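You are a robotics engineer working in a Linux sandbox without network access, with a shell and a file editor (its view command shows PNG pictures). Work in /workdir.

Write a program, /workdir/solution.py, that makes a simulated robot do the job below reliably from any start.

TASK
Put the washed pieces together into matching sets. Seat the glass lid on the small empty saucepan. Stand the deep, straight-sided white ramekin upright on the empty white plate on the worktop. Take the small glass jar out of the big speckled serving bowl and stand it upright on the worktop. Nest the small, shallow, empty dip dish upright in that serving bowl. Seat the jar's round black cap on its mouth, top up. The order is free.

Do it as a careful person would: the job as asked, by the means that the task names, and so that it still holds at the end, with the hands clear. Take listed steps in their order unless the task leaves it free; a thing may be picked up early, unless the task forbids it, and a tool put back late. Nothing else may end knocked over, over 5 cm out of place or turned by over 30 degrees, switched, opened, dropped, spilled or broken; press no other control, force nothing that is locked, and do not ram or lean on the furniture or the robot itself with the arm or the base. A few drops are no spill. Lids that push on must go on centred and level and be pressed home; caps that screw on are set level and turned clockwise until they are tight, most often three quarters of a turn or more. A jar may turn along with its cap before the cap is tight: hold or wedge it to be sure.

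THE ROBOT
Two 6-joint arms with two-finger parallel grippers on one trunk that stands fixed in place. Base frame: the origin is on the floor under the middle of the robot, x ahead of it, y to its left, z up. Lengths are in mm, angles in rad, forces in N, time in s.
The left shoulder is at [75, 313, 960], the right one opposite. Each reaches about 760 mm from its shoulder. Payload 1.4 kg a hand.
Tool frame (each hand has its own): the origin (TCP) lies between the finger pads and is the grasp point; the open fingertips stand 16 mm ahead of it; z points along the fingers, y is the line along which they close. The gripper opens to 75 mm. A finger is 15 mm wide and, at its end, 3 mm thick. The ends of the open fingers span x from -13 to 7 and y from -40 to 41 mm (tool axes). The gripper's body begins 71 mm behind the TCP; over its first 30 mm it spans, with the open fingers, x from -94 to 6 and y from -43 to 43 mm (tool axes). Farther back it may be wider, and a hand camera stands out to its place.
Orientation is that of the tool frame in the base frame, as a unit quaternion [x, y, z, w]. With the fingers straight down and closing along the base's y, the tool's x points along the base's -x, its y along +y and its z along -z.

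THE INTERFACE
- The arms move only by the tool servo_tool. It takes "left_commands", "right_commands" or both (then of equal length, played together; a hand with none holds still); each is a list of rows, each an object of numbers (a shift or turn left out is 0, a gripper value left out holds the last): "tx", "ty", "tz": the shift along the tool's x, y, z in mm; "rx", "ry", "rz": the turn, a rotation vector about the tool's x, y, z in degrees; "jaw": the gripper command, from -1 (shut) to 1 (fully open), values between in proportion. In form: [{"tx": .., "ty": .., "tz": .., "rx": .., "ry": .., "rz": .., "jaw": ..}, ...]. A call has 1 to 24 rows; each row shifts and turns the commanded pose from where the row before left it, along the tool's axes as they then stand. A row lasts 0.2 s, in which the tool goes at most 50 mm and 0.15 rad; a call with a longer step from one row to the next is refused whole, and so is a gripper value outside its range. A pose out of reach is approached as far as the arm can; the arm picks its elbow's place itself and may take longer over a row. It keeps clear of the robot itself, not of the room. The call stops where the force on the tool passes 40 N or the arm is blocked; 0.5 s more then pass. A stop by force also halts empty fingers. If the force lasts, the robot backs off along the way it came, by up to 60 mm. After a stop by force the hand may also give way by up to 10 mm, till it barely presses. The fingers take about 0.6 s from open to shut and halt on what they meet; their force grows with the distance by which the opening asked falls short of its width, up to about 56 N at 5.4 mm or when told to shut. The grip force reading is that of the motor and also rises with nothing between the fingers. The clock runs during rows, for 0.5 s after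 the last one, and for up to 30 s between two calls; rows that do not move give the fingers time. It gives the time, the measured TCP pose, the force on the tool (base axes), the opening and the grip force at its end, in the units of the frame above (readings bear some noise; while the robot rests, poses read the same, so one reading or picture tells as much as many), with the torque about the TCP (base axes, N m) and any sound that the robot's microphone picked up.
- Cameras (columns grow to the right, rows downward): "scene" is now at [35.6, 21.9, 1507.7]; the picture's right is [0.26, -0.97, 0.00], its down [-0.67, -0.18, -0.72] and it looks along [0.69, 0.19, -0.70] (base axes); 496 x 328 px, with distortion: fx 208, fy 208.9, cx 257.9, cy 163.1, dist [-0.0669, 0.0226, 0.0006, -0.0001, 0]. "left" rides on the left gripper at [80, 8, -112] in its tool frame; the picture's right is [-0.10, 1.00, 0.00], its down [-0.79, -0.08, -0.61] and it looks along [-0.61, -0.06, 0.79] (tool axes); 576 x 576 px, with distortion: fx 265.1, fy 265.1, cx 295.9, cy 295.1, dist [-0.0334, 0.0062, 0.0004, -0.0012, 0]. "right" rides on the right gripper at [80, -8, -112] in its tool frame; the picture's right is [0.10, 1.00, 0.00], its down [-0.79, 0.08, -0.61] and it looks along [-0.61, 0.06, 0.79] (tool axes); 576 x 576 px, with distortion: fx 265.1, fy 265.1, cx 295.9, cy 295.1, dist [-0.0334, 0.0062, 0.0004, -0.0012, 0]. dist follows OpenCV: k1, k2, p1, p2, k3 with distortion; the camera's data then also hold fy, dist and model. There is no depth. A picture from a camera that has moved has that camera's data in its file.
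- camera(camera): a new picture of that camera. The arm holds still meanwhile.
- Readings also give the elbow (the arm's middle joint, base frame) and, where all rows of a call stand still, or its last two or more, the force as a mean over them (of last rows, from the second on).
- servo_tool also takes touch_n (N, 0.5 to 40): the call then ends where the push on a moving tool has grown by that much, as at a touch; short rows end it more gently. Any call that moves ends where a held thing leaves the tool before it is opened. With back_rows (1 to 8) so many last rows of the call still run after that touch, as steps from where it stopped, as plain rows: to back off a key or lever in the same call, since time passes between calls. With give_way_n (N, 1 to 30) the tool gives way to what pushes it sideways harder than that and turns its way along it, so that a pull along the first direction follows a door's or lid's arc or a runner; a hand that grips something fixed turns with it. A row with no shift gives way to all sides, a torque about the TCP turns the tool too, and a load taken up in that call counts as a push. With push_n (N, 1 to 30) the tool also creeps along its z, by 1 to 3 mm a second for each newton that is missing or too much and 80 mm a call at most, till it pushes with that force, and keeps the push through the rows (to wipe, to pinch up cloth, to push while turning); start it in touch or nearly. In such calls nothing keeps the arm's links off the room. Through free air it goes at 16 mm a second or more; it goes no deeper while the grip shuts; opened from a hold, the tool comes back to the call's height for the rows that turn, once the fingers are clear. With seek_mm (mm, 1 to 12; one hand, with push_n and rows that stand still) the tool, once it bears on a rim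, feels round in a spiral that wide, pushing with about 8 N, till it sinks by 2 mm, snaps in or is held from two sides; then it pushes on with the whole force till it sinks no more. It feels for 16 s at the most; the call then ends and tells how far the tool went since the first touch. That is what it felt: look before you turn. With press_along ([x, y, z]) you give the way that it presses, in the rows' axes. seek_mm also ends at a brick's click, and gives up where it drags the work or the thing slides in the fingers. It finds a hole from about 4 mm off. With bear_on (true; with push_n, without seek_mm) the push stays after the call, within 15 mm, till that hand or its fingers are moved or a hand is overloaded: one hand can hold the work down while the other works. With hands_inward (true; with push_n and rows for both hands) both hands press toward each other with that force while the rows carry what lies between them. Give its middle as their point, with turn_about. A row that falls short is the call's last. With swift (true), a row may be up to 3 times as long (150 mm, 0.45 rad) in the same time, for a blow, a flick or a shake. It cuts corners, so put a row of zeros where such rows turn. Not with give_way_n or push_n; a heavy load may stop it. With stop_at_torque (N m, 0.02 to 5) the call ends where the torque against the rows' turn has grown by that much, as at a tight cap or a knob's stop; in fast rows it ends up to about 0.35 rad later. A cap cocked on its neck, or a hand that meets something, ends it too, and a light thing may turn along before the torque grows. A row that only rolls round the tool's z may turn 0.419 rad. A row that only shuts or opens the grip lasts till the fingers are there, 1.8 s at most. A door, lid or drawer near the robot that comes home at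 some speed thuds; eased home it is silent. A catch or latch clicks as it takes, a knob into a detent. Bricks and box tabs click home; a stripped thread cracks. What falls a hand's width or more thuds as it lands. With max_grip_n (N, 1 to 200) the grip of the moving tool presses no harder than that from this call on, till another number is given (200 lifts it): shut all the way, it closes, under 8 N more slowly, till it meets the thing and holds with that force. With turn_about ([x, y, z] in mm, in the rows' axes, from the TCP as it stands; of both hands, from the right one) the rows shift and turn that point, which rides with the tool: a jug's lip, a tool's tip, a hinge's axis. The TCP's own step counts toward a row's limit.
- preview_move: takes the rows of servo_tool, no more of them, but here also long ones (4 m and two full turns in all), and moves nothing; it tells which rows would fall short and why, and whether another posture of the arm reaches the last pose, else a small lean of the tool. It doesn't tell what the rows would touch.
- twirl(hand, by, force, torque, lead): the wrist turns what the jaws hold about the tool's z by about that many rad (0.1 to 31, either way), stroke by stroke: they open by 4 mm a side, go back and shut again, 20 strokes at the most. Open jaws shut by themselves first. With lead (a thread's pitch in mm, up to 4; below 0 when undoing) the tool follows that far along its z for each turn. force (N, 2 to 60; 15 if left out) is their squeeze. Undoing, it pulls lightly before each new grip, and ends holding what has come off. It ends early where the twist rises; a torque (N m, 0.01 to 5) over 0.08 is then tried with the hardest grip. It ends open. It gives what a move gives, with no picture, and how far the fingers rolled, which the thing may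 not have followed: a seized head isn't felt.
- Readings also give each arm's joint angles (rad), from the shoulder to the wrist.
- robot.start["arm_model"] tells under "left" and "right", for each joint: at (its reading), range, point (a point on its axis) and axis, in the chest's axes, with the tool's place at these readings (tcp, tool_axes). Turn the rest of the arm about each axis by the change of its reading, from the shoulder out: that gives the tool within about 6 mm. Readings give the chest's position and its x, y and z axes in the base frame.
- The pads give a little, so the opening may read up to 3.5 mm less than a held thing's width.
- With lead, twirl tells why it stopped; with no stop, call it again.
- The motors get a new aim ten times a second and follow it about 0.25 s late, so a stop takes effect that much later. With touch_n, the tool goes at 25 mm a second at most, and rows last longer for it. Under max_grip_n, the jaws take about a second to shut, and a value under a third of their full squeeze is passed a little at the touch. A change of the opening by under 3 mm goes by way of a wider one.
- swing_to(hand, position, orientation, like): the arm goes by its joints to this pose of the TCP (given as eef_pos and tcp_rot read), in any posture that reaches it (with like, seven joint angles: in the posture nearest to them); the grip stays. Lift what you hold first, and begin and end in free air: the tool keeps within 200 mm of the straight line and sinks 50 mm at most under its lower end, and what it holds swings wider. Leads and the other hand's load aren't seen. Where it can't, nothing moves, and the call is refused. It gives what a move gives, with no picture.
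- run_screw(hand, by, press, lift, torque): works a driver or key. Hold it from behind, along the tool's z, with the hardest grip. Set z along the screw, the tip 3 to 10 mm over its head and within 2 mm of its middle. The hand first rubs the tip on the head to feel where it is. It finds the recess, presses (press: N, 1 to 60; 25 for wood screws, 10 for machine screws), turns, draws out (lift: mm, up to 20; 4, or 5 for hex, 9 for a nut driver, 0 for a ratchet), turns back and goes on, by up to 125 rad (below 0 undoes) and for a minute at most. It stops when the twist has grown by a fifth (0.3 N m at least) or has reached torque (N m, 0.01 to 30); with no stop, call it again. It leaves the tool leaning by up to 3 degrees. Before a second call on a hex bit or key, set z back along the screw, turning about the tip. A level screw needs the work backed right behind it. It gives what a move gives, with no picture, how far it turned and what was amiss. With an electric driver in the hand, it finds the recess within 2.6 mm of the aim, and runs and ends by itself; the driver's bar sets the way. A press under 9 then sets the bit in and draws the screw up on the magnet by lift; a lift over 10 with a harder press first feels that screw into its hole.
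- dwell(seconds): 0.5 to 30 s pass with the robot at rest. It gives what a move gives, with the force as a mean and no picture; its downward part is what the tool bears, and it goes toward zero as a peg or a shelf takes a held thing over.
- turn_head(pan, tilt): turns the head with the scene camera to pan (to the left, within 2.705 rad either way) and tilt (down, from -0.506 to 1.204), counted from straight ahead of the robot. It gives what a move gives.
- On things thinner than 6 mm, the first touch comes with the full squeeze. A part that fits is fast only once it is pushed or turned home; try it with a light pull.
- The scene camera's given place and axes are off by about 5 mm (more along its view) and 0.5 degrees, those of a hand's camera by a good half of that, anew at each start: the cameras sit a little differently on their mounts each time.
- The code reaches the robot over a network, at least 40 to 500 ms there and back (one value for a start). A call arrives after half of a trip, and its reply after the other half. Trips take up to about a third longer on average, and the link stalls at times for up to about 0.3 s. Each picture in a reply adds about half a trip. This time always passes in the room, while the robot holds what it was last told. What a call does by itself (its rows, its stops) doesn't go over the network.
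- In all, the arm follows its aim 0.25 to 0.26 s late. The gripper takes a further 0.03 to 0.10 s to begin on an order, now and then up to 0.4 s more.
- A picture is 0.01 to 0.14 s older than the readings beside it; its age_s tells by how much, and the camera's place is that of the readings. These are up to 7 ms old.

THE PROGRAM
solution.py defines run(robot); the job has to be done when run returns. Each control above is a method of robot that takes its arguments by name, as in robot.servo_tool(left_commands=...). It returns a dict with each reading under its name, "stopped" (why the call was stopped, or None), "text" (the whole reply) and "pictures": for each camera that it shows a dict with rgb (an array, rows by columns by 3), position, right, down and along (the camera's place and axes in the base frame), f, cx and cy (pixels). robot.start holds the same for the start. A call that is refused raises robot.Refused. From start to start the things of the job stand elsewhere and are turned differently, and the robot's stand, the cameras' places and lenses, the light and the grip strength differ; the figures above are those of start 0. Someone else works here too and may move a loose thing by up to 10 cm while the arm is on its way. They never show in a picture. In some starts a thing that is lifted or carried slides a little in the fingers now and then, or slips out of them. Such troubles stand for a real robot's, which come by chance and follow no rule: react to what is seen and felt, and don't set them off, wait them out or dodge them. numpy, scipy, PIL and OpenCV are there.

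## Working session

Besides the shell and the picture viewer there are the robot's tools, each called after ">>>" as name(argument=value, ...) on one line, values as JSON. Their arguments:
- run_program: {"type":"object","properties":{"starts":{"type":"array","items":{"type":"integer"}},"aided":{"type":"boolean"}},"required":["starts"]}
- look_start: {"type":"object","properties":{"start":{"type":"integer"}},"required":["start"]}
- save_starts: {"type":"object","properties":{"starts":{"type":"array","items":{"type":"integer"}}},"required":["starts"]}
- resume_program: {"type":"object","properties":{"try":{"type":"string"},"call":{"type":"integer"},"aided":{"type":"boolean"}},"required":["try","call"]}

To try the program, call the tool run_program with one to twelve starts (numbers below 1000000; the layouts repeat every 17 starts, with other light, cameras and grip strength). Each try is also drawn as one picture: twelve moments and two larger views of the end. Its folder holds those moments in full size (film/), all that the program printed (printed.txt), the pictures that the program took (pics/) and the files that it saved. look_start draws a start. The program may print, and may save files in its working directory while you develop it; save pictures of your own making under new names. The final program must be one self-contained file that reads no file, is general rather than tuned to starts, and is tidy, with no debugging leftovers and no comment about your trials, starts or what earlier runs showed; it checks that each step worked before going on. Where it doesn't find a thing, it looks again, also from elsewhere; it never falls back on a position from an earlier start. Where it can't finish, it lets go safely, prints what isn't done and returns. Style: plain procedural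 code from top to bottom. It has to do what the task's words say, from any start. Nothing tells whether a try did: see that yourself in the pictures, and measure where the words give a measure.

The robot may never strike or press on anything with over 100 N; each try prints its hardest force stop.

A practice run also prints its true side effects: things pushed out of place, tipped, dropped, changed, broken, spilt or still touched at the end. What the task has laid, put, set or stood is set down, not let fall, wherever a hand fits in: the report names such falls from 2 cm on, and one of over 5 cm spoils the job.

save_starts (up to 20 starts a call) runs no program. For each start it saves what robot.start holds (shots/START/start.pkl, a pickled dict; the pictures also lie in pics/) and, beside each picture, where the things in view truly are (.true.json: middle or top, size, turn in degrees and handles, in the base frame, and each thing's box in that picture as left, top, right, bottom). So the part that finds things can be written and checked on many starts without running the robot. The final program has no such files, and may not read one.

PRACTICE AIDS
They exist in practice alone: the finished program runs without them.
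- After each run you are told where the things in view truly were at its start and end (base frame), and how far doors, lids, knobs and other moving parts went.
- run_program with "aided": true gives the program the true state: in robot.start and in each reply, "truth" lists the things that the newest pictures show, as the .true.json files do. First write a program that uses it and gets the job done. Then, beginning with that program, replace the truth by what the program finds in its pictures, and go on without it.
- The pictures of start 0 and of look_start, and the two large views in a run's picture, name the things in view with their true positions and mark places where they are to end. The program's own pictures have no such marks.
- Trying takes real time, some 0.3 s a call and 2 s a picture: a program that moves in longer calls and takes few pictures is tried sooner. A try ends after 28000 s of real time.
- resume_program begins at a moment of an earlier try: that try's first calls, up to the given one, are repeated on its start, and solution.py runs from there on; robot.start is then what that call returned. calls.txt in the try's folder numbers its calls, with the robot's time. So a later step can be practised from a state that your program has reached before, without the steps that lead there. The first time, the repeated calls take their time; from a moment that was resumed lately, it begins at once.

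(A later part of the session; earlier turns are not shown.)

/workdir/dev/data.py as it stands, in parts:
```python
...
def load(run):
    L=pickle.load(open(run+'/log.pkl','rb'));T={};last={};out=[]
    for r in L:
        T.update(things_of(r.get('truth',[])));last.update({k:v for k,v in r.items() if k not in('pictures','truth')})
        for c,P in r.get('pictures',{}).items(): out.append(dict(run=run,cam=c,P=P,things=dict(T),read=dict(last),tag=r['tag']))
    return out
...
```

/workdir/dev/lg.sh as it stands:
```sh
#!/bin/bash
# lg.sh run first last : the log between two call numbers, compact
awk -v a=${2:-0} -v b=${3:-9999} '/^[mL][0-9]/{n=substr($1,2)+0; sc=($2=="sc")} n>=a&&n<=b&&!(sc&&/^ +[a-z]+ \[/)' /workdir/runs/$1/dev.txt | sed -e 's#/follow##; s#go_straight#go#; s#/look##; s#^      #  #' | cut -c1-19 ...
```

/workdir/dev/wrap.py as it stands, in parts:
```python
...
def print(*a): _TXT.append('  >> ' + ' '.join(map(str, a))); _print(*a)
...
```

View /tmp/a.png

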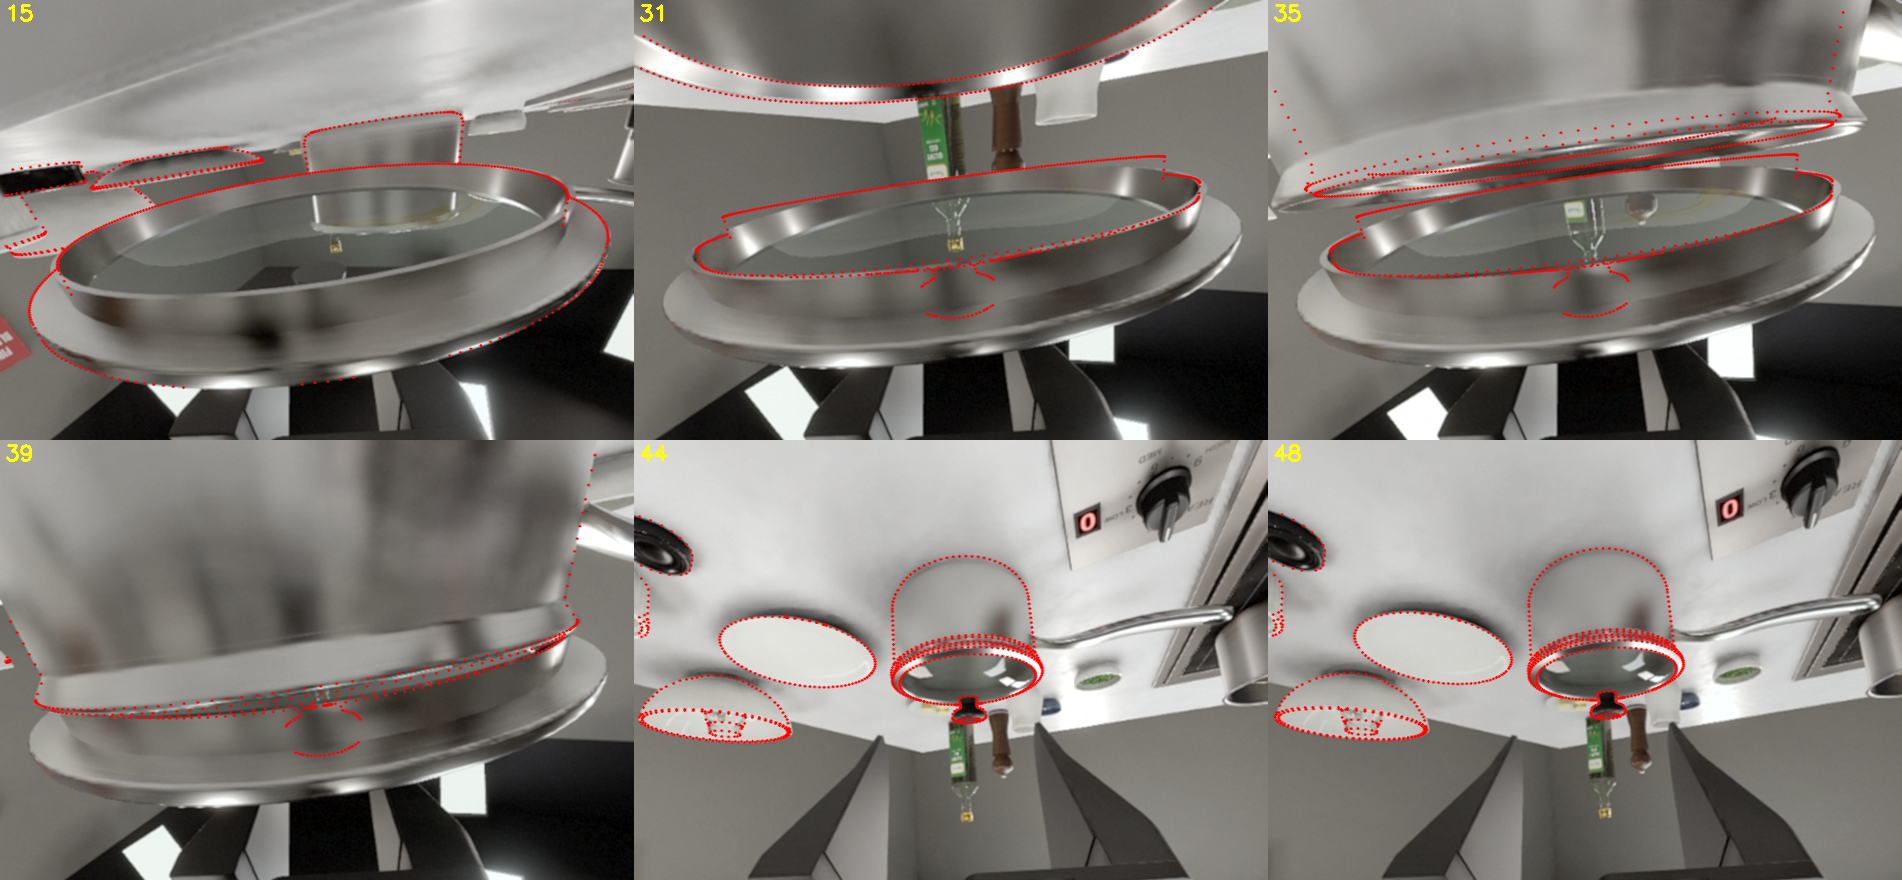

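```bash
cd /workdir/dev; ./lg.sh 016_start10 140 300 | grep -v -e travel -e settle | cut -c1-170
```

```text
L141 sc search/search_scene/search_scene d0/0.0 bow 0.72/88 jar 0.48/29 cap 0.82/12 ram 0.58/56 dis 0.68/42 pan 0.66/79 lid 0.63/116 pla 0.81/36
L143 ri move/find_grasp/inspect/look d8/0.5 ram* 0.63/215 gain [3] | ramekin [492.3 -315.2 898.0] t3.2 err[-1.9 -9.2 -2.0] tt0
m146 t332 r move/pick_up/straddle/go [504 -354 969] short[-0.0 0.4 -0.4] F[1 -0 2] o39.8/0
L147 ri move/pick_up/straddle/look d5/0.5 ram* 0.43/245 lid 0.38/30 gain [-1] | ramekin [492.2 -316.1 897.9] t3.1 err[-1.8 -9.9 -2.2] tt0
m149 t337 r move/pick_up/straddle/go [504 -356 936] short[0.2 0.7 0.4] F[0 -0 2] o39.8/0
L150 ri move/pick_up/straddle/look d1/0.2 ram* 0.54/190 pla 0.39/11 gain [-1] | ramekin [492.2 -316.5 898.0] t3.1 err[-1.9 -10.3 -2.0] tt0
m151 t340 r move/pick_up/pinch/set_fingers [505 -353 936] short[0.7 2.3 0.8] F[-1 -1 3] o7.3/60
m152 t343 r move/pick_up/go [503 -354 970] short[-1.4 -1.0 -1.5] F[3 -0 -3] o7.3/60
L153 ri move/pick_up/look d1/0.2 ram* 0.69/169 gain [6] | ramekin [493.8 -316.0 931.4] t1.3 err[-2.3 -10.5 0.4] tt2
  !! call 154 stopped in row 9 (right hand): the held thing left the tool; the commanded pose is now the measured one ['stopped in row 9 (right hand): the held thing left
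  >> Setback: the right arm stopped: stopped in row 9 (right hand): the held thing left the tool; the commanded pose is now the measured one.
m156 t349 r recover/free_hand/release [618 -315 1000] short[-55.6 -59.3 11.9] F[5 0 1] o0.0/46
m157 t351 r recover/free_hand/release/set_fingers [618 -315 1001] short[-55.8 -59.3 12.0] F[6 -0 1] o40.0/0
m158 t353 r recover/free_hand/rise [617 -315 1045] short[-1.5 0.1 5.3] F[-6 1 -4] o40.0/0
L160 sc search/search_scene/search_scene d0/0.0 bow 0.71/88 jar 0.49/29 cap 0.82/12 dis 0.67/42 pan 0.66/79 lid 0.63/116 pla 0.81/36 ram 0.71/55
L162 ri move/find_grasp/inspect/look d1/0.2 ram* 0.67/216 gain [-0] | ramekin [543.2 -334.6 900.1] t0.0 err[-1.8 -10.6 0.1] tt0
m164 t367 r move/pick_up/straddle/go [551 -294 971] short[1.0 -0.7 0.8] F[0 -1 2] o40.0/0
L165 ri move/pick_up/straddle/look d1/0.1 ram* 0.71/255 gain [-0] | ramekin [543.2 -334.3 900.1] t0.0 err[-1.8 -10.3 0.1] tt0
m166 t370 r move/pick_up/straddle/go [549 -293 937] short[-0.8 0.6 -0.8] F[0 -1 1] o40.0/0
L167 ri move/pick_up/straddle/look d2/0.1 ram* 0.70/181 gain [0] | ramekin [543.2 -334.2 900.1] t0.0 err[-1.8 -10.2 0.1] tt0
m168 t373 r move/pick_up/pinch/set_fingers [552 -296 938] short[0.9 -1.7 0.3] F[-0 -0 3] o8.1/60
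m169 t376 r move/pick_up/go [549 -293 968] short[-2.4 2.5 -5.3] F[0 1 -5] o7.8/60
L170 ri move/pick_up/look d1/0.1 ram* 0.69/173 gain [-6] | ramekin [543.6 -331.3 928.6] t2.8 err[-2.6 -9.4 0.6] tt2
L174 ri move/set_down/look d4/0.4 lid 0.13/16 pla* 0.66/98 ram* 0.65/177 gain [5 -0] | ramekin [679.8 -214.8 949.8] t0.4 err[-3.1 -10.7 0.8] tt1 | plate [679.2 -216.2 900
m176 t389 r move/set_down/go [666 -179 959] short[-0.1 0.4 0.1] F[8 1 -0] o7.8/60
L177 ri move/set_down/look d2/0.2 lid 0.27/13 pla* 0.71/106 ram* 0.64/181 gain [3 0] | ramekin [680.6 -215.3 923.0] t0.6 err[-2.6 -10.3 1.0] tt0 | plate [679.4 -215.8 900
m178 t393 r move/set_down/lower/go [667 -179 946] short[0.8 -0.1 2.8] F[3 1 0] o7.8/60
m179 t395 r move/set_down/lower [666 -180 943] short[2.6 -0.8 5.5] F[3 2 0] o7.8/60
m180 t397 r move/set_down/lower [667 -180 942] short[3.6 1.7 7.2] F[-1 1 -0] o7.8/60
L181 ri move/set_down/look d1/0.1 lid 0.34/12 pla* 0.70/119 ram* 0.65/180 gain [-36 -17] | ramekin [681.2 -217.6 907.1] t0.6 err[-2.1 -10.6 1.1] tt0 | plate [679.5 -215.4
m182 t400 r move/set_down/let_go/release [667 -181 943] short[3.9 1.8 7.0] F[-3 -1 -2] o7.8/60
m183 t402 r move/set_down/let_go/release/set_fingers [667 -181 943] short[3.5 1.9 6.7] F[2 1 -1] o39.8/0
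m184 t404 r move/set_down/let_go/rise [666 -181 996] short[-1.1 -0.9 8.9] F[-8 -2 -3] o39.8/0
L186 ri move/set_down/inspect/look d3/0.2 lid 0.17/32 ram* 0.55/181 gain [0] | ramekin [682.0 -219.0 905.2] t1.4 err[-0.7 -11.5 -0.8] tt0
L188 sc search/search_scene/search_scene d0/0.0 bow 0.73/89 jar 0.51/29 cap 0.82/12 dis 0.68/42 pan 0.66/79 lid 0.63/116 pla 0.77/36 ram 0.59/42
L190 ri move/find_grasp/inspect/look d3/0.4 jar* 0.66/119 gain [-1] | jar [677.3 -437.1 906.9] t0.0 err[-2.7 -12.1 -0.1] tt0
m192 t422 r move/pick_up/straddle/go [675 -437 1008] short[1.7 -0.2 -9.4] F[7 -2 1] o74.9/0
L193 ri move/pick_up/straddle/look d2/0.2 jar* 0.59/152 gain [-2] | jar [676.3 -437.3 906.9] t0.0 err[-3.7 -12.4 -0.1] tt0
m196 t429 r move/pick_up/straddle/go [678 -438 955] short[1.3 -0.2 1.0] F[5 -1 1] o74.9/0
L197 ri move/pick_up/straddle/look d3/0.1  gain [0] | jar [676.1 -437.2 906.9] t0.0 err[-3.9 -12.2 -0.1] tt0
m199 t434 r move/pick_up/pinch/set_fingers [676 -438 953] short[-0.0 -0.5 -1.1] F[4 -0 -0] o57.7/60
m200 t437 r move/pick_up/go [679 -438 1003] short[2.5 -0.7 14.9] F[3 1 2] o42.4/60
m201 t441 r move/pick_up/go [692 -441 1001] short[15.6 -3.7 47.1] F[-0 -1 6] o42.4/60
m202 t444 r move/pick_up/release [691 -442 1005] short[15.4 -4.7 51.4] F[5 -1 1] o42.4/61
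m203 t446 r move/pick_up/release/set_fingers [691 -442 1005] short[15.4 -4.7 51.4] F[-2 0 -1] o74.6/0
  >> Setback: the jar slipped.
m205 t449 r recover/free_hand/release [692 -442 1004] short[15.5 -4.7 50.1] F[4 -1 -0] o74.6/0
m206 t451 r recover/free_hand/release/set_fingers [692 -442 1004] short[15.5 -4.7 50.1] F[4 -2 0] o74.6/0
m207 t453 r recover/free_hand/rise [690 -442 1048] short[-1.4 0.3 7.9] F[-9 2 -4] o74.6/0
L209 sc search/search_scene/search_scene d0/0.0 bow 0.72/89 jar 0.50/27 cap 0.82/12 dis 0.68/42 pan 0.66/79 lid 0.63/116 pla 0.77/36 ram 0.58/41
L211 ri move/find_grasp/inspect/look d1/0.2 jar* 0.67/116 gain [0] | jar [677.9 -439.4 906.8] t0.0 err[-4.1 -11.4 -0.2] tt0
m213 t467 r move/pick_up/straddle/go [673 -438 1018] short[0.2 0.3 0.6] F[-8 1 -3] o74.6/0
L214 ri move/pick_up/straddle/look d2/0.1 jar* 0.62/162 gain [1] | jar [677.8 -439.8 906.8] t0.0 err[-4.2 -11.8 -0.2] tt0
m215 t471 r move/pick_up/straddle/go [678 -439 945] short[0.5 1.0 -9.5] F[3 0 2] o74.6/0
L216 ri move/pick_up/straddle/look d3/0.2  gain [-1] | jar [677.6 -439.7 906.8] t0.0 err[-4.4 -11.7 -0.2] tt0
m218 t476 r move/pick_up/pinch/set_fingers [678 -439 956] short[-0.0 0.2 1.8] F[4 -1 -0] o57.5/60
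m219 t478 r move/pick_up/go [677 -440 994] short[-0.8 -0.1 2.8] F[-4 0 -2] o57.5/60
L220 ri move/pick_up/look d0/0.1 jar* 0.72/120 gain [-1] | jar [675.9 -440.1 943.7] t0.6 err[-4.5 -11.0 -0.3] tt0
L224 ri move/set_down/look d6/0.6 jar* 0.58/141 lid 0.34/149 gain [11] MOVED | jar [481.3 -49.9 946.9] t10.1 err[6.1 -3.3 5.3] tt2
m226 t494 r move/set_down/go [459 -49 968] short[0.1 -1.1 0.8] F[-1 0 1] o57.5/60
L227 ri move/set_down/look d2/0.2 jar* 0.65/143 lid 0.37/90 gain [11] MOVED | jar [454.1 -49.1 918.9] t6.5 err[-1.0 -5.7 3.6] tt8
m228 t497 r move/set_down/go [465 -45 965] short[-0.1 0.2 -1.1] F[4 3 0] o57.5/60
L229 ri move/set_down/look d1/0.2 jar* 0.63/144 lid 0.43/96 gain [1] | jar [464.8 -44.1 913.4] t0.5 err[-0.8 -6.1 3.4] tt2
m230 t501 r move/set_down/lower/go [468 -43 954] short[2.9 1.9 3.9] F[2 0 2] o57.5/60
m231 t503 r move/set_down/lower [468 -43 953] short[2.8 1.8 5.1] F[3 1 4] o57.5/60
L232 ri move/set_down/look d1/0.1 jar* 0.64/144 lid 0.45/95 gain [3] | jar [469.2 -42.1 903.4] t0.8 err[-1.4 -6.3 3.4] tt1
m233 t506 r move/set_down/let_go/release [468 -42 954] short[2.9 2.4 5.4] F[3 2 1] o57.5/60
m234 t508 r move/set_down/let_go/release/set_fingers [468 -42 953] short[2.9 1.3 4.6] F[4 2 2] o74.9/0
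m235 t511 r move/set_down/let_go/rise [467 -42 1022] short[-0.7 0.6 1.5] F[1 0 -2] o74.9/0
L237 ri move/set_down/inspect/look d1/0.7 jar* 0.58/146 lid 0.45/175 gain [-1] | jar [470.1 -42.2 900.6] t0.8 err[-0.4 -5.6 0.6] tt0
L239 sc search/search_scene/search_scene d0/0.0 bow 0.73/89 jar 0.68/42 cap 0.82/12 dis 0.68/42 pan 0.66/79 lid 0.62/116 pla 0.77/36 ram 0.60/43
L241 ri move/find_grasp/inspect/look d4/0.3 dis* 0.70/173 gain [0] | dish [439.6 -490.9 899.9] t0.0 err[-6.4 -9.9 -0.1] tt0
m243 t528 r move/pick_up/straddle/go [446 -451 956] short[0.9 -0.1 0.4] F[0 0 2] o28.1/0
L244 ri move/pick_up/straddle/look d1/0.4 dis* 0.69/213 gain [1] | dish [439.3 -491.2 900.0] t0.0 err[-6.7 -10.1 -0.0] tt0
m245 t530 r move/pick_up/straddle/go [445 -452 931] short[-0.2 -1.2 0.5] F[1 1 2] o28.1/0
L246 ri move/pick_up/straddle/look d1/0.1 dis* 0.70/187 gain [-0] | dish [439.3 -491.1 900.0] t0.0 err[-6.7 -10.1 -0.0] tt0
m247 t533 r move/pick_up/pinch/set_fingers [445 -454 930] short[0.5 -1.7 -0.2] F[-1 0 2] o6.5/60
m248 t536 r move/pick_up/go [443 -452 963] short[-2.1 1.7 -2.0] F[1 0 -3] o6.5/60
L249 ri move/pick_up/look d0/0.2 dis* 0.72/165 gain [1] | dish [439.7 -494.7 934.6] t2.0 err[-7.2 -10.2 1.6] tt3
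L252 ri move/set_down/look d3/0.1 bow* 0.62/286 dis* 0.71/171 gain [92 92] MOVED | dish [634.5 -437.9 995.9] t4.1 err[-4.2 -10.9 -0.1] tt4 | bowl [673.4 -436.5 900.2] t0.
m254 t548 r move/set_down/go [647 -413 958] short[-3.1 -0.9 -8.1] F[-12 2 -4] o3.1/60
L257 ri move/set_down/look d1/0.1 bow* 0.67/330 dis* 0.67/73 gain [-1 -3] | dish [666.7 -444.2 928.6] t6.7 err[-4.7 -11.8 -0.5] tt7 | bowl [673.3 -436.6 900.2] t0.2 err[-
m258 t555 r move/set_down/go [658 -403 963] short[2.1 -0.7 -3.2] F[-8 0 -4] o3.1/60
L259 ri move/set_down/look d1/0.1 bow* 0.67/296 dis* 0.65/53 gain [3 2] | dish [674.8 -437.0 922.6] t6.7 err[-3.7 -11.6 -0.5] tt7 | bowl [673.9 -436.4 900.2] t0.2 err[-6.
m260 t559 r move/set_down/lower/go [656 -401 949] short[-0.2 1.5 -1.1] F[9 -3 2] o3.1/60
m261 t562 r move/set_down/lower [657 -401 948] short[3.9 -1.1 5.2] F[1 -1 0] o3.1/60
L262 ri move/set_down/look d1/0.0 bow* 0.70/236 gain [0 -0] | dish [675.3 -435.0 907.7] t7.1 err[-5.1 -11.7 -1.5] tt6 | bowl [673.2 -436.3 900.2] t0.2 err[-6.9 -11.2 0.7]
m263 t565 r move/set_down/let_go/release [658 -401 949] short[3.7 -2.4 5.5] F[8 -2 2] o3.1/60
m264 t567 r move/set_down/let_go/release/set_fingers [657 -401 947] short[3.2 -2.3 4.2] F[8 -1 2] o28.1/0
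m265 t570 r move/set_down/let_go/rise [651 -400 980] short[0.2 0.0 7.3] F[6 -2 1] o28.1/0
L268 ri move/set_down/inspect/look d1/0.2 dis* 0.70/119 gain [0] | dish [675.3 -435.6 906.4] t0.6 err[-5.6 -10.7 -0.6] tt0
L270 sc search/search_scene/search_scene d0/0.0 bow 0.73/89 jar 0.69/42 cap 0.82/12 dis 0.63/30 pan 0.66/79 lid 0.63/116 pla 0.76/36 ram 0.59/43
L272 ri move/find_grasp/inspect/look d3/0.3 cap* 0.78/49 lid 0.41/133 gain [-0] | cap [496.9 -166.3 900.1] t0.1 err[-3.1 -6.3 0.3] tt0
m274 t589 r move/pick_up/straddle/go [493 -168 935] short[-1.2 -1.0 -3.9] F[-7 -2 -3] o74.9/0
L275 ri move/pick_up/straddle/look d1/0.2 cap* 0.78/58 lid 0.43/12 gain [0] | cap [496.8 -166.4 900.0] t0.1 err[-3.1 -6.4 0.3] tt0
m276 t592 r move/pick_up/straddle/go [496 -166 923] short[2.0 1.0 5.5] F[-0 -1 2] o74.9/0
L277 ri move/pick_up/straddle/look d1/0.1 cap* 0.78/61 gain [-0] | cap [496.9 -166.6 900.0] t0.1 err[-3.1 -6.6 0.3] tt0
m279 t596 r move/pick_up/pinch/set_fingers [495 -168 917] short[0.4 -0.4 -0.6] F[-1 1 1] o49.4/60
m280 t599 r move/pick_up/go [494 -168 951] short[-0.9 -0.3 -0.7] F[-1 0 -2] o49.4/60
L281 ri move/pick_up/look d0/0.1 cap* 0.84/26 lid 0.30/44 gain [-0] | cap [495.9 -167.7 934.0] t0.1 err[-3.1 -6.7 0.3] tt0
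L284 ri move/set_down/look d4/0.4 jar* 0.61/154 cap* 0.83/26 gain [-3 1] | cap [468.1 -41.3 1027.3] t0.5 err[0.1 -5.2 0.5] tt0 | jar [468.6 -42.2 901.9] t1.0 err[-1.6 -5.
m286 t610 r move/set_down/go [467 -42 1013] short[0.5 1.0 2.2] F[5 4 2] o49.4/60
L289 ri move/set_down/look d1/0.2 jar* 0.58/143 cap* 0.80/26 gain [1 -1] | cap [469.1 -42.4 991.7] t0.1 err[0.1 -4.4 -0.0] tt0 | jar [468.6 -42.3 901.8] t0.8 err[-1.6 -5.
m290 t616 r move/set_down/lower/go [468 -44 1003] short[1.2 0.2 3.8] F[5 3 3] o49.4/60
m291 t619 r move/set_down/lower [465 -45 996] short[-1.1 0.2 -1.8] F[-3 -2 -2] o49.4/60
m292 t620 r move/set_down/lower [465 -45 996] short[2.2 0.7 4.5] F[-0 -1 2] o49.4/60
L293 ri move/set_down/look d1/0.2 jar* 0.57/134 cap* 0.80/26 gain [-1 15] MOVED | cap [466.9 -44.1 979.6] t0.8 err[-0.0 -4.1 -0.2] tt1 | jar [465.0 -44.4 901.7] t0.7 err[
m294 t624 r move/set_down/let_go/release [465 -46 998] short[1.0 1.8 5.9] F[4 2 1] o49.4/60
m295 t626 r move/set_down/let_go/release/set_fingers [465 -46 995] short[0.6 1.5 2.8] F[2 0 2] o74.9/0
m296 t628 r move/set_down/let_go/rise [464 -47 1033] short[-0.3 -0.9 2.4] F[-5 -2 -3] o74.9/0
L298 ri move/set_down/inspect/look d0/0.2 cap* 0.74/48 gain [0] | cap [466.1 -43.8 979.3] t1.9 err[0.3 -4.8 -0.5] tt0
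L300 sc search/search_scene/search_scene d0/0.0 bow 0.73/89 jar 0.72/29 cap 0.79/13 dis 0.63/28 pan 0.66/79 lid 0.61/117 pla 0.77/36 ram 0.59/44
```

```bash
cd /workdir/dev; export OMP_NUM_THREADS=1; python - <<'E'
import pickle,glob
for f in sorted(glob.glob('/workdir/runs/01[0-6]*/log.pkl')):
    L=pickle.load(open(f,'rb'))
    for e in L:
        t=e['rep']['text']
        if 'reach' in t or e['rep']['stopped']:
            print(f[14:-8],e['n'],[l[:330] for l in t.split('\n') if not l.split(':')[0].strip().startswith(('left_','right_','time','chest','head'))])
E
./lg.sh 016_start10 78 90 | cut -c1-170;  ./lg.sh 016_start10 300 400 | grep -v -e travel -e settle | sed 's/tighten.//' | cut -c1-170
```

```text
016_start10 83 ['left hand out of reach, approached as far as the arm can: row 9 (row 9: joint 4 at its end (1 is at the shoulder); short by 4.0 mm and 0.035 rad)', "left joints allow a turn about the tool's z of: [0.524, -0.349]"]
016_start10 154 ["right joints allow a turn about the tool's z of: [2.094, -2.094]", 'stopped in row 9 (right hand): the held thing left the tool; the commanded pose is now the measured one']
016_start10 355 ["right joints allow a turn about the tool's z of: [0.698, -2.443]", 'stopped in row 1 (right hand): the held thing left the tool; the commanded pose is now the measured one']
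016_start10 397 ["right joints allow a turn about the tool's z of: [0.698, -2.443]", 'stopped in row 19 (right hand): the held thing left the tool; the commanded pose is now the measured one']
016_start10 399 ["right joints allow a turn about the tool's z of: [0.698, -2.443]", 'stopped in row 1 (right hand): the held thing left the tool; the commanded pose is now the measured one']
016_start10 444 ["right joints allow a turn about the tool's z of: [0.698, -2.443]", 'stopped in row 19 (right hand): the held thing left the tool; the commanded pose is now the measured one']
016_start6 204 ["right joints allow a turn about the tool's z of: [1.745, -2.443]", 'stopped in row 2 (right hand): the held thing left the tool; the commanded pose is now the measured one']
m78 t178 l recover/free_hand/put_aside/lower [532 146 1025] short[0.1 -0.5 9.1] F[-10 3 21] o39.5/60
m79 t180 l recover/free_hand/put_aside/lower [532 146 1024] short[0.3 0.0 7.3] F[-9 3 21] o39.5/60
m80 t185 l recover/free_hand/put_aside/let_go/release [531 147 1030] short[-1.0 0.9 13.1] F[0 0 3] o39.5/60
m81 t187 l recover/free_hand/put_aside/let_go/release/set_fingers [531 147 1030] short[-1.0 0.9 13.1] F[0 1 1] o74.6/0
m82 t190 l recover/free_hand/put_aside/let_go/rise [530 147 1033] short[-2.1 0.6 50.5] F[-7 2 15] o74.6/0
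  !! call 83 None ['left hand out of reach, approached as far as the arm can: row 9 (row 9: joint 4 at its end (1 is at the shoulder); short by 4.0 mm and 0.035 rad)']
m83 t192 l recover/free_hand/release [530 147 1035] short[-1.4 0.9 52.5] F[-2 0 3] o74.6/0
  >> Setback on the way back: the left arm stopped: out of reach.
m85 t195 l recover/free_hand/release [530 147 1035] short[-1.4 0.9 52.5] F[-3 1 2] o74.6/0
m86 t197 l recover/free_hand/release/set_fingers [530 147 1035] short[-1.4 0.9 52.5] F[-2 1 4] o74.6/0
m87 t199 l recover/free_hand/rise [534 146 1030] short[2.3 -0.6 -3.6] F[2 -1 -1] o74.6/0
m88 t201 l recover/park/travel [536 146 1046] short[1.4 -0.9 -20.4] F[-0 0 -2] o74.6/0
m89 t206 l recover/park/travel [242 568 1099] short[11.5 7.8 18.8] F[0 -0 -2] o74.6/0
L90 sc search/search_scene/search_scene d1/0.0 bow 0.72/88 pla 0.81/35 jar 0.46/29 cap 0.83/12 ram 0.63/60 dis 0.68/42 pan 0.66/78 lid 0.62/117
  >> Setback: no hand can bring the lid to its place.
L300 sc search/search_scene/search_scene d0/0.0 bow 0.73/89 jar 0.72/29 cap 0.79/13 dis 0.63/28 pan 0.66/79 lid 0.61/117 pla 0.77/36 ram 0.59/44
L303 le inspect/look d4/0.4 cap* 0.75/51 gain [1] | cap [468.4 -49.6 979.1] t0.8 err[2.5 -10.6 -0.6] tt0 yaw -74.0 -43.0 z986.0
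m305 t650 l straddle/go [463 -48 1010] short[-1.3 0.3 -0.5] F[-2 1 2] o74.6/0 M0.06
L306 le straddle/look d5/0.5 jar* 0.65/141 cap 0.32/39 lid 0.12/14 gain [-5] | jar [467.9 -51.3 901.5] t0.6 err[1.9 -12.8 1.5] tt0 yaw -74.0 -43.0 z986.0
m308 t656 l straddle/go [458 -50 931] short[-6.2 -0.4 2.2] F[0 1 2] o74.6/0 M-0.05
m310 t660 l pinch/set_fingers [466 -49 930] short[1.3 0.7 0.9] F[-3 2 1] o57.5/60 M0.02
L313 ri inspect/look d2/0.5 jar 0.41/95 cap* 0.62/47 lid 0.42/197 gain [-0] | cap [466.2 -43.7 979.0] t0.7 err[-0.7 -4.7 -0.8] tt0 yaw -74.0 -43.0 z986.0
m315 t672 r straddle/go [464 -49 1010] short[-2.5 0.1 -8.2] F[-0 1 -2] o64.0/0 M-0.05
L316 ri straddle/look d4/0.2 cap* 0.68/58 lid 0.41/157 gain [-2] | cap [465.0 -42.8 979.0] t0.2 err[-2.0 -3.8 -0.8] tt0 yaw -75.0 -43.0 z986.0
m321 t682 r straddle/go [459 -51 1009] short[-6.0 -2.6 17.0] F[4 2 6] o64.0/0 M-0.11
L322 ri straddle/look d1/0.2 jar 0.42/127 cap* 0.67/54 lid 0.34/146 gain [-5] | cap [465.6 -42.8 979.0] t0.2 err[-1.4 -3.8 -0.8] tt0 yaw -74.0 -43.0 z986.0
m327 t693 r pinch/set_fingers [466 -47 999] short[0.5 1.3 7.0] F[6 2 2] o49.9/23 M0.08
m328 t698 r turn_cap [461 -46 997] short[2.9 1.2 7.5] F[-3 -4 1] o49.9/23 M0.16
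m329 t700 r release [461 -46 999] short[3.4 1.5 9.3] F[4 1 3] o49.9/23 M0.07
m330 t702 r release/set_fingers [460 -46 997] short[2.5 1.1 7.1] F[4 2 1] o64.0/0 M-0.04
m331 t706 r go [464 -49 994] short[-1.1 -0.1 2.0] F[-8 -2 -4] o64.0/0 M-0.03
L332 ri look d1/0.2 cap* 0.68/60 lid 0.37/141 gain [-14] | cap [462.7 -46.3 978.7] t0.2 err[-2.3 -3.3 -0.1] tt0 yaw -150.0 -43.0 z985.0
m334 t711 r pinch/set_fingers [463 -52 991] short[0.4 0.2 -0.9] F[5 2 1] o49.9/22 M0.00
m335 t716 r turn_cap [457 -50 990] short[3.7 0.7 8.3] F[-3 -5 0] o49.9/22 M0.12
m336 t718 r release [458 -50 991] short[4.3 1.0 9.7] F[0 -1 1] o49.9/22 M0.10
m337 t720 r release/set_fingers [458 -49 991] short[4.1 1.3 9.8] F[1 0 -0] o64.0/0 M0.04
m338 t723 r go [462 -52 993] short[-0.3 -0.3 1.0] F[-6 -2 -3] o64.0/0 M-0.02
L339 ri look d1/0.1 cap* 0.67/61 lid 0.36/139 gain [-2] | cap [461.4 -48.3 978.0] t0.6 err[-2.6 -3.4 -0.7] tt2 yaw 134.0 -44.0 z985.0
m340 t727 r pinch/set_fingers [462 -53 992] short[-0.7 -0.3 0.2] F[1 0 2] o49.9/22 M0.01
m341 t731 r turn_cap [457 -52 991] short[3.7 -0.1 7.7] F[-6 -6 1] o49.9/22 M0.08
m342 t733 r release [458 -53 992] short[4.2 -0.4 8.7] F[5 2 2] o49.9/22 M0.08
m343 t735 r release/set_fingers [457 -52 992] short[3.8 0.2 8.8] F[2 2 1] o63.7/0 M0.03
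m344 t739 r go [461 -54 992] short[-0.3 0.1 0.8] F[-7 -2 -3] o63.7/0 M-0.06
L345 ri look d0/0.1 cap* 0.72/61 lid 0.35/134 gain [-3] | cap [461.5 -49.4 977.6] t1.2 err[-2.5 -2.5 -0.2] tt2 yaw 58.0 -45.0 z984.0
m346 t743 r pinch/set_fingers [461 -54 993] short[0.2 0.4 1.7] F[1 2 2] o49.9/22 M-0.03
m347 t747 r turn_cap [467 -51 992] short[13.1 1.6 7.8] F[4 0 4] o48.6/22 M0.33
m348 t749 r release [468 -52 993] short[14.6 1.5 9.5] F[1 -0 1] o48.6/22 M0.12
m349 t751 r release/set_fingers [468 -52 993] short[14.6 1.5 9.5] F[1 -1 0] o64.5/0 M0.04
m350 t755 r go [459 -55 992] short[-2.7 0.5 1.9] F[-6 -1 -3] o64.5/0 M-0.05
L351 ri look d0/0.1 cap* 0.68/61 lid 0.36/128 gain [-4] | cap [461.6 -49.4 977.1] t1.4 err[-2.4 -2.5 -0.6] tt2 yaw 14.0 -45.0 z984.0
m353 t760 r pinch/set_fingers [462 -56 989] short[0.1 -0.5 -1.1] F[-5 -1 -0] o49.7/22 M-0.07
m354 t765 r turn_cap [480 -50 993] short[27.9 3.7 13.4] F[4 -1 1] o24.4/1 M0.02
  !! call 355 stopped in row 1 (right hand): the held thing left the tool; the commanded pose is now the measured one ['stopped in row 1 (right hand): the held thing left
m355 t766 r release [483 -50 996] short[32.1 3.3 15.9] F[-7 -5 -4] o7.0/0 M-0.02
  >> Setback: the right arm stopped: stopped in row 1 (right hand): the held thing left the tool; the commanded pose is now the measured one.
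m357 t768 r recover/free_hand/release [483 -50 996] short[31.6 2.9 15.9] F[4 1 2] o0.0/46
m358 t770 r recover/free_hand/release/set_fingers [480 -50 995] short[29.0 3.0 14.8] F[-1 -1 -2] o64.0/0
m359 t773 r recover/free_hand/rise [481 -50 1040] short[1.1 -0.5 -0.2] F[-5 -5 -4] o64.0/0
m362 t782 l recover/free_hand/release [455 -64 930] short[-11.5 -17.5 1.0] F[3 -1 2] o57.5/60
m363 t784 l recover/free_hand/release/set_fingers [447 -68 920] short[-19.0 -21.4 -8.4] F[3 -2 -0] o74.9/0
m364 t788 l recover/free_hand/rise [448 -71 1028] short[3.4 -1.0 -11.8] F[-0 -1 -2] o74.9/0
L367 sc search/search_scene/search_scene d0/0.0 bow 0.74/89 dis 0.63/28 pan 0.65/79 lid 0.61/117 pla 0.78/36 ram 0.59/44 jar 0.73/26 cap 0.81/14
L369 ri move/find_grasp/inspect/look d3/0.3 dis 0.40/8 lid 0.45/222 jar* 0.56/83 gain [-5] | jar [454.8 -59.2 900.0] t0.0 err[-1.2 -5.2 -0.0] tt0
L371 sc search/search_scene/search_scene d0/0.0 bow 0.73/89 dis 0.64/28 pan 0.66/79 lid 0.62/117 pla 0.77/36 ram 0.60/44 jar 0.71/27 cap 0.80/14
L373 ri move/find_grasp/inspect/look d2/0.2 cap* 0.75/48 gain [0] | cap [453.0 -60.0 979.8] t0.0 err[-3.0 -6.0 3.0] tt0
L375 sc search/search_scene/search_scene d0/0.0 bow 0.73/89 dis 0.66/27 pan 0.66/79 lid 0.61/117 pla 0.78/36 ram 0.61/44 jar 0.72/27 cap 0.79/14
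L377 le inspect/look d3/0.4 cap* 0.51/49 gain [3] | cap [454.5 -62.0 979.6] t0.0 err[-1.5 -8.0 2.8] tt0 yaw 11.0 -47.0 z983.0
m379 t832 l straddle/go [452 -59 1010] short[-0.7 1.4 -1.3] F[-4 3 0] o74.9/0 M0.04
L380 le straddle/look d3/0.4 pla 0.41/5 jar* 0.59/140 gain [6] | jar [454.9 -62.8 900.1] t0.0 err[-1.1 -8.8 0.1] tt0 yaw 11.0 -47.0 z983.0
m383 t840 l straddle/go [445 -59 928] short[-6.9 1.5 0.9] F[0 0 2] o74.9/0 M-0.01
m385 t844 l pinch/set_fingers [453 -62 928] short[1.5 -1.1 0.3] F[-2 2 2] o57.5/60 M-0.03
L388 ri inspect/look d3/0.3 lid 0.42/196 cap* 0.64/50 gain [-2] | cap [454.5 -58.3 979.4] t0.0 err[-2.5 -6.3 2.7] tt0 yaw 12.0 -46.0 z983.0
m390 t856 r straddle/go [447 -67 1022] short[-6.7 -4.0 3.8] F[6 3 3] o64.2/0 M0.02
L391 ri straddle/look d3/0.3 lid 0.38/167 cap* 0.59/59 gain [1] | cap [453.8 -57.9 979.3] t0.0 err[-3.2 -5.9 2.6] tt0 yaw 12.0 -46.0 z983.0
m393 t862 r straddle/go [453 -63 995] short[-0.3 0.1 3.1] F[6 2 2] o64.2/0 M-0.07
L394 ri straddle/look d1/0.2 lid 0.36/130 cap* 0.68/60 gain [0] | cap [453.6 -57.9 979.3] t0.0 err[-4.4 -5.9 2.5] tt0 yaw 12.0 -46.0 z983.0
m396 t866 r pinch/set_fingers [453 -63 992] short[0.5 -0.1 -0.3] F[6 2 2] o49.4/23 M0.06
  !! call 397 stopped in row 19 (right hand): the held thing left the tool; the commanded pose is now the measured one ['stopped in row 19 (right hand): the held thing le
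m397 t872 r turn_cap [472 -58 998] short[26.6 3.3 15.2] F[1 -1 -2] o11.4/0 M-0.02
  >> Setback: the right arm stopped: stopped in row 19 (right hand): the held thing left the tool; the commanded pose is now the measured one.
  !! call 399 stopped in row 1 (right hand): the held thing left the tool; the commanded pose is now the measured one ['stopped in row 1 (right hand): the held thing left
m399 t874 r recover/free_hand/release [471 -59 999] short[26.8 1.5 16.5] F[0 -0 0] o0.0/46
  >> Setback on the way back: the right arm stopped: stopped in row 1 (right hand): the held thing left the tool; the commanded pose is now the measured one.
```

```bash
cd /workdir/dev; export OMP_NUM_THREADS=1; python - <<'E'
import pickle,glob,numpy as np
for f in sorted(glob.glob('/workdir/runs/0*/log.pkl')):
    try:L=pickle.load(open(f,'rb'))
    except Exception as ex: print(f,ex);continue
    last={};out=[]
    for e in L:
        if 'rep' not in e: continue
        for t in e['rep'].get('truth',[]):
            c=np.array(t['centre'],float)
            if t['name'] in last and np.linalg.norm(c-last[t['name']][0])>15 and abs(c[2]-last[t['name']][0][2])<2 and c[2]<960:
                out.append(f"{t['name']} {last[t['name']][1]}->{e['n']} {np.round(c-last[t['name']][0])}")
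            last[t['name']]=(c,e['n'])
    print(f[14:-8],len(L),out)
E
./lg.sh 016_start10 108 140 | grep -v -e settle | cut -c1-170
```

```text
003_start0 46 []
004_start0 50 []
005_start15 51 []
005_start3 45 []
005_start8 53 []
006_start14 128 []
006_start6 129 []
m108 t243 r move/set_down/go [670 -176 955] short[-0.1 0.4 -3.7] F[-4 -1 -2] o6.8/60
L109 ri move/set_down/look d2/0.2 pla* 0.36/101 ram* 0.69/181 pan 0.28/123 lid 0.17/17 gain [-0 11] MOVED | ramekin [686.7 -214.3 920.2] t0.4 err[-0.1 -9.3 -8.8] tt0 | pl
m110 t247 r move/park/travel [638 -183 1022] short[1.5 0.0 -4.6] F[2 1 -4] o6.8/60
m112 t256 r move/park/travel [230 -560 1082] short[0.4 0.1 1.8] F[3 -3 0] o6.8/60
L113 sc move/search/search_scene/search_scene d0/0.0 bow 0.72/88 jar 0.49/29 cap 0.82/12 dis 0.67/42 pan 0.65/79 lid 0.63/116 pla 0.81/36
m115 t264 r move/set_down/travel [621 -190 1035] short[-0.7 -1.3 -0.7] F[-15 -1 -10] o6.2/60
m116 t267 r move/set_down/travel [647 -184 984] short[-2.5 1.1 -3.8] F[-6 -1 -4] o6.2/60
L117 ri move/set_down/look d6/0.9 ram* 0.75/185 lid 0.34/131 pla* 0.50/92 gain [17 27] MOVED | ramekin [670.1 -215.5 950.8] t3.2 err[-0.5 -12.6 -4.2] tt3 | plate [678.8 -
m118 t270 r move/set_down/travel [634 -189 990] short[1.6 0.8 2.3] F[9 0 1] o6.2/60
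m119 t272 r move/set_down/go [640 -188 950] short[-1.0 -1.1 -9.6] F[6 0 0] o6.2/60
L122 ri move/set_down/look d3/0.3 ram* 0.69/185 lid 0.40/129 pla* 0.47/121 gain [-0 1] | ramekin [667.5 -221.5 921.0] t0.4 err[-2.4 -13.4 -4.0] tt1 | plate [678.9 -220.1 
m123 t280 r move/set_down/lower/go [641 -188 941] short[-1.3 0.6 -2.5] F[11 1 1] o6.2/60
m124 t282 r move/set_down/lower [641 -187 939] short[3.4 1.5 4.4] F[-9 -1 -2] o6.2/59
L125 ri move/set_down/look d1/0.2 ram* 0.70/144 lid 0.43/120 pla* 0.41/106 gain [0 7] MOVED | ramekin [666.3 -219.2 901.9] t0.6 err[-3.5 -13.3 -4.1] tt0 | plate [676.3 -2
  >> Setback: the plate is not where it was thought to be.
m127 t286 r recover/free_hand/put_aside/travel [639 -187 967] short[-1.8 -1.3 3.7] F[-9 -2 -5] o6.2/60
m128 t290 r recover/free_hand/put_aside/travel [473 -279 982] short[1.2 -0.6 -0.4] F[4 -0 -1] o5.7/60
m129 t294 r recover/free_hand/put_aside/lower/go [475 -278 943] short[3.2 0.5 6.0] F[2 0 5] o5.7/60
m130 t296 r recover/free_hand/put_aside/lower [475 -278 943] short[3.2 -0.7 4.2] F[1 -0 5] o5.7/60
m131 t298 r recover/free_hand/put_aside/lower [474 -279 942] short[3.3 0.8 4.4] F[-0 0 5] o5.7/60
m132 t299 r recover/free_hand/put_aside/lower [474 -278 942] short[3.1 -0.8 4.6] F[2 1 6] o5.7/60
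m133 t301 r recover/free_hand/put_aside/lower [474 -279 942] short[3.6 0.1 4.9] F[-1 1 6] o5.7/60
m134 t304 r recover/free_hand/put_aside/let_go/release [475 -279 943] short[4.1 0.9 6.4] F[2 0 2] o5.7/60
m135 t305 r recover/free_hand/put_aside/let_go/release/set_fingers [475 -279 943] short[4.1 0.9 6.4] F[1 1 0] o39.8/0
m136 t308 r recover/free_hand/put_aside/let_go/rise [474 -278 980] short[-0.9 -0.4 -1.9] F[0 1 -3] o39.8/0
m137 t310 r recover/free_hand/release [473 -278 979] short[-1.4 0.4 -2.6] F[-1 -0 -1] o39.8/0
m138 t311 r recover/free_hand/release/set_fingers [473 -278 979] short[-1.4 0.4 -2.6] F[-1 -0 -0] o39.8/0
m139 t314 r recover/free_hand/rise [473 -277 1037] short[0.1 -0.2 -3.3] F[-4 -0 -2] o39.8/0
m140 t318 r recover/park/travel [229 -559 1086] short[-1.2 0.7 5.6] F[1 -2 1] o74.9/0Traceback (most recent call last):
  File "<stdin>", line 9, in <module>
KeyError: 'centre'
```

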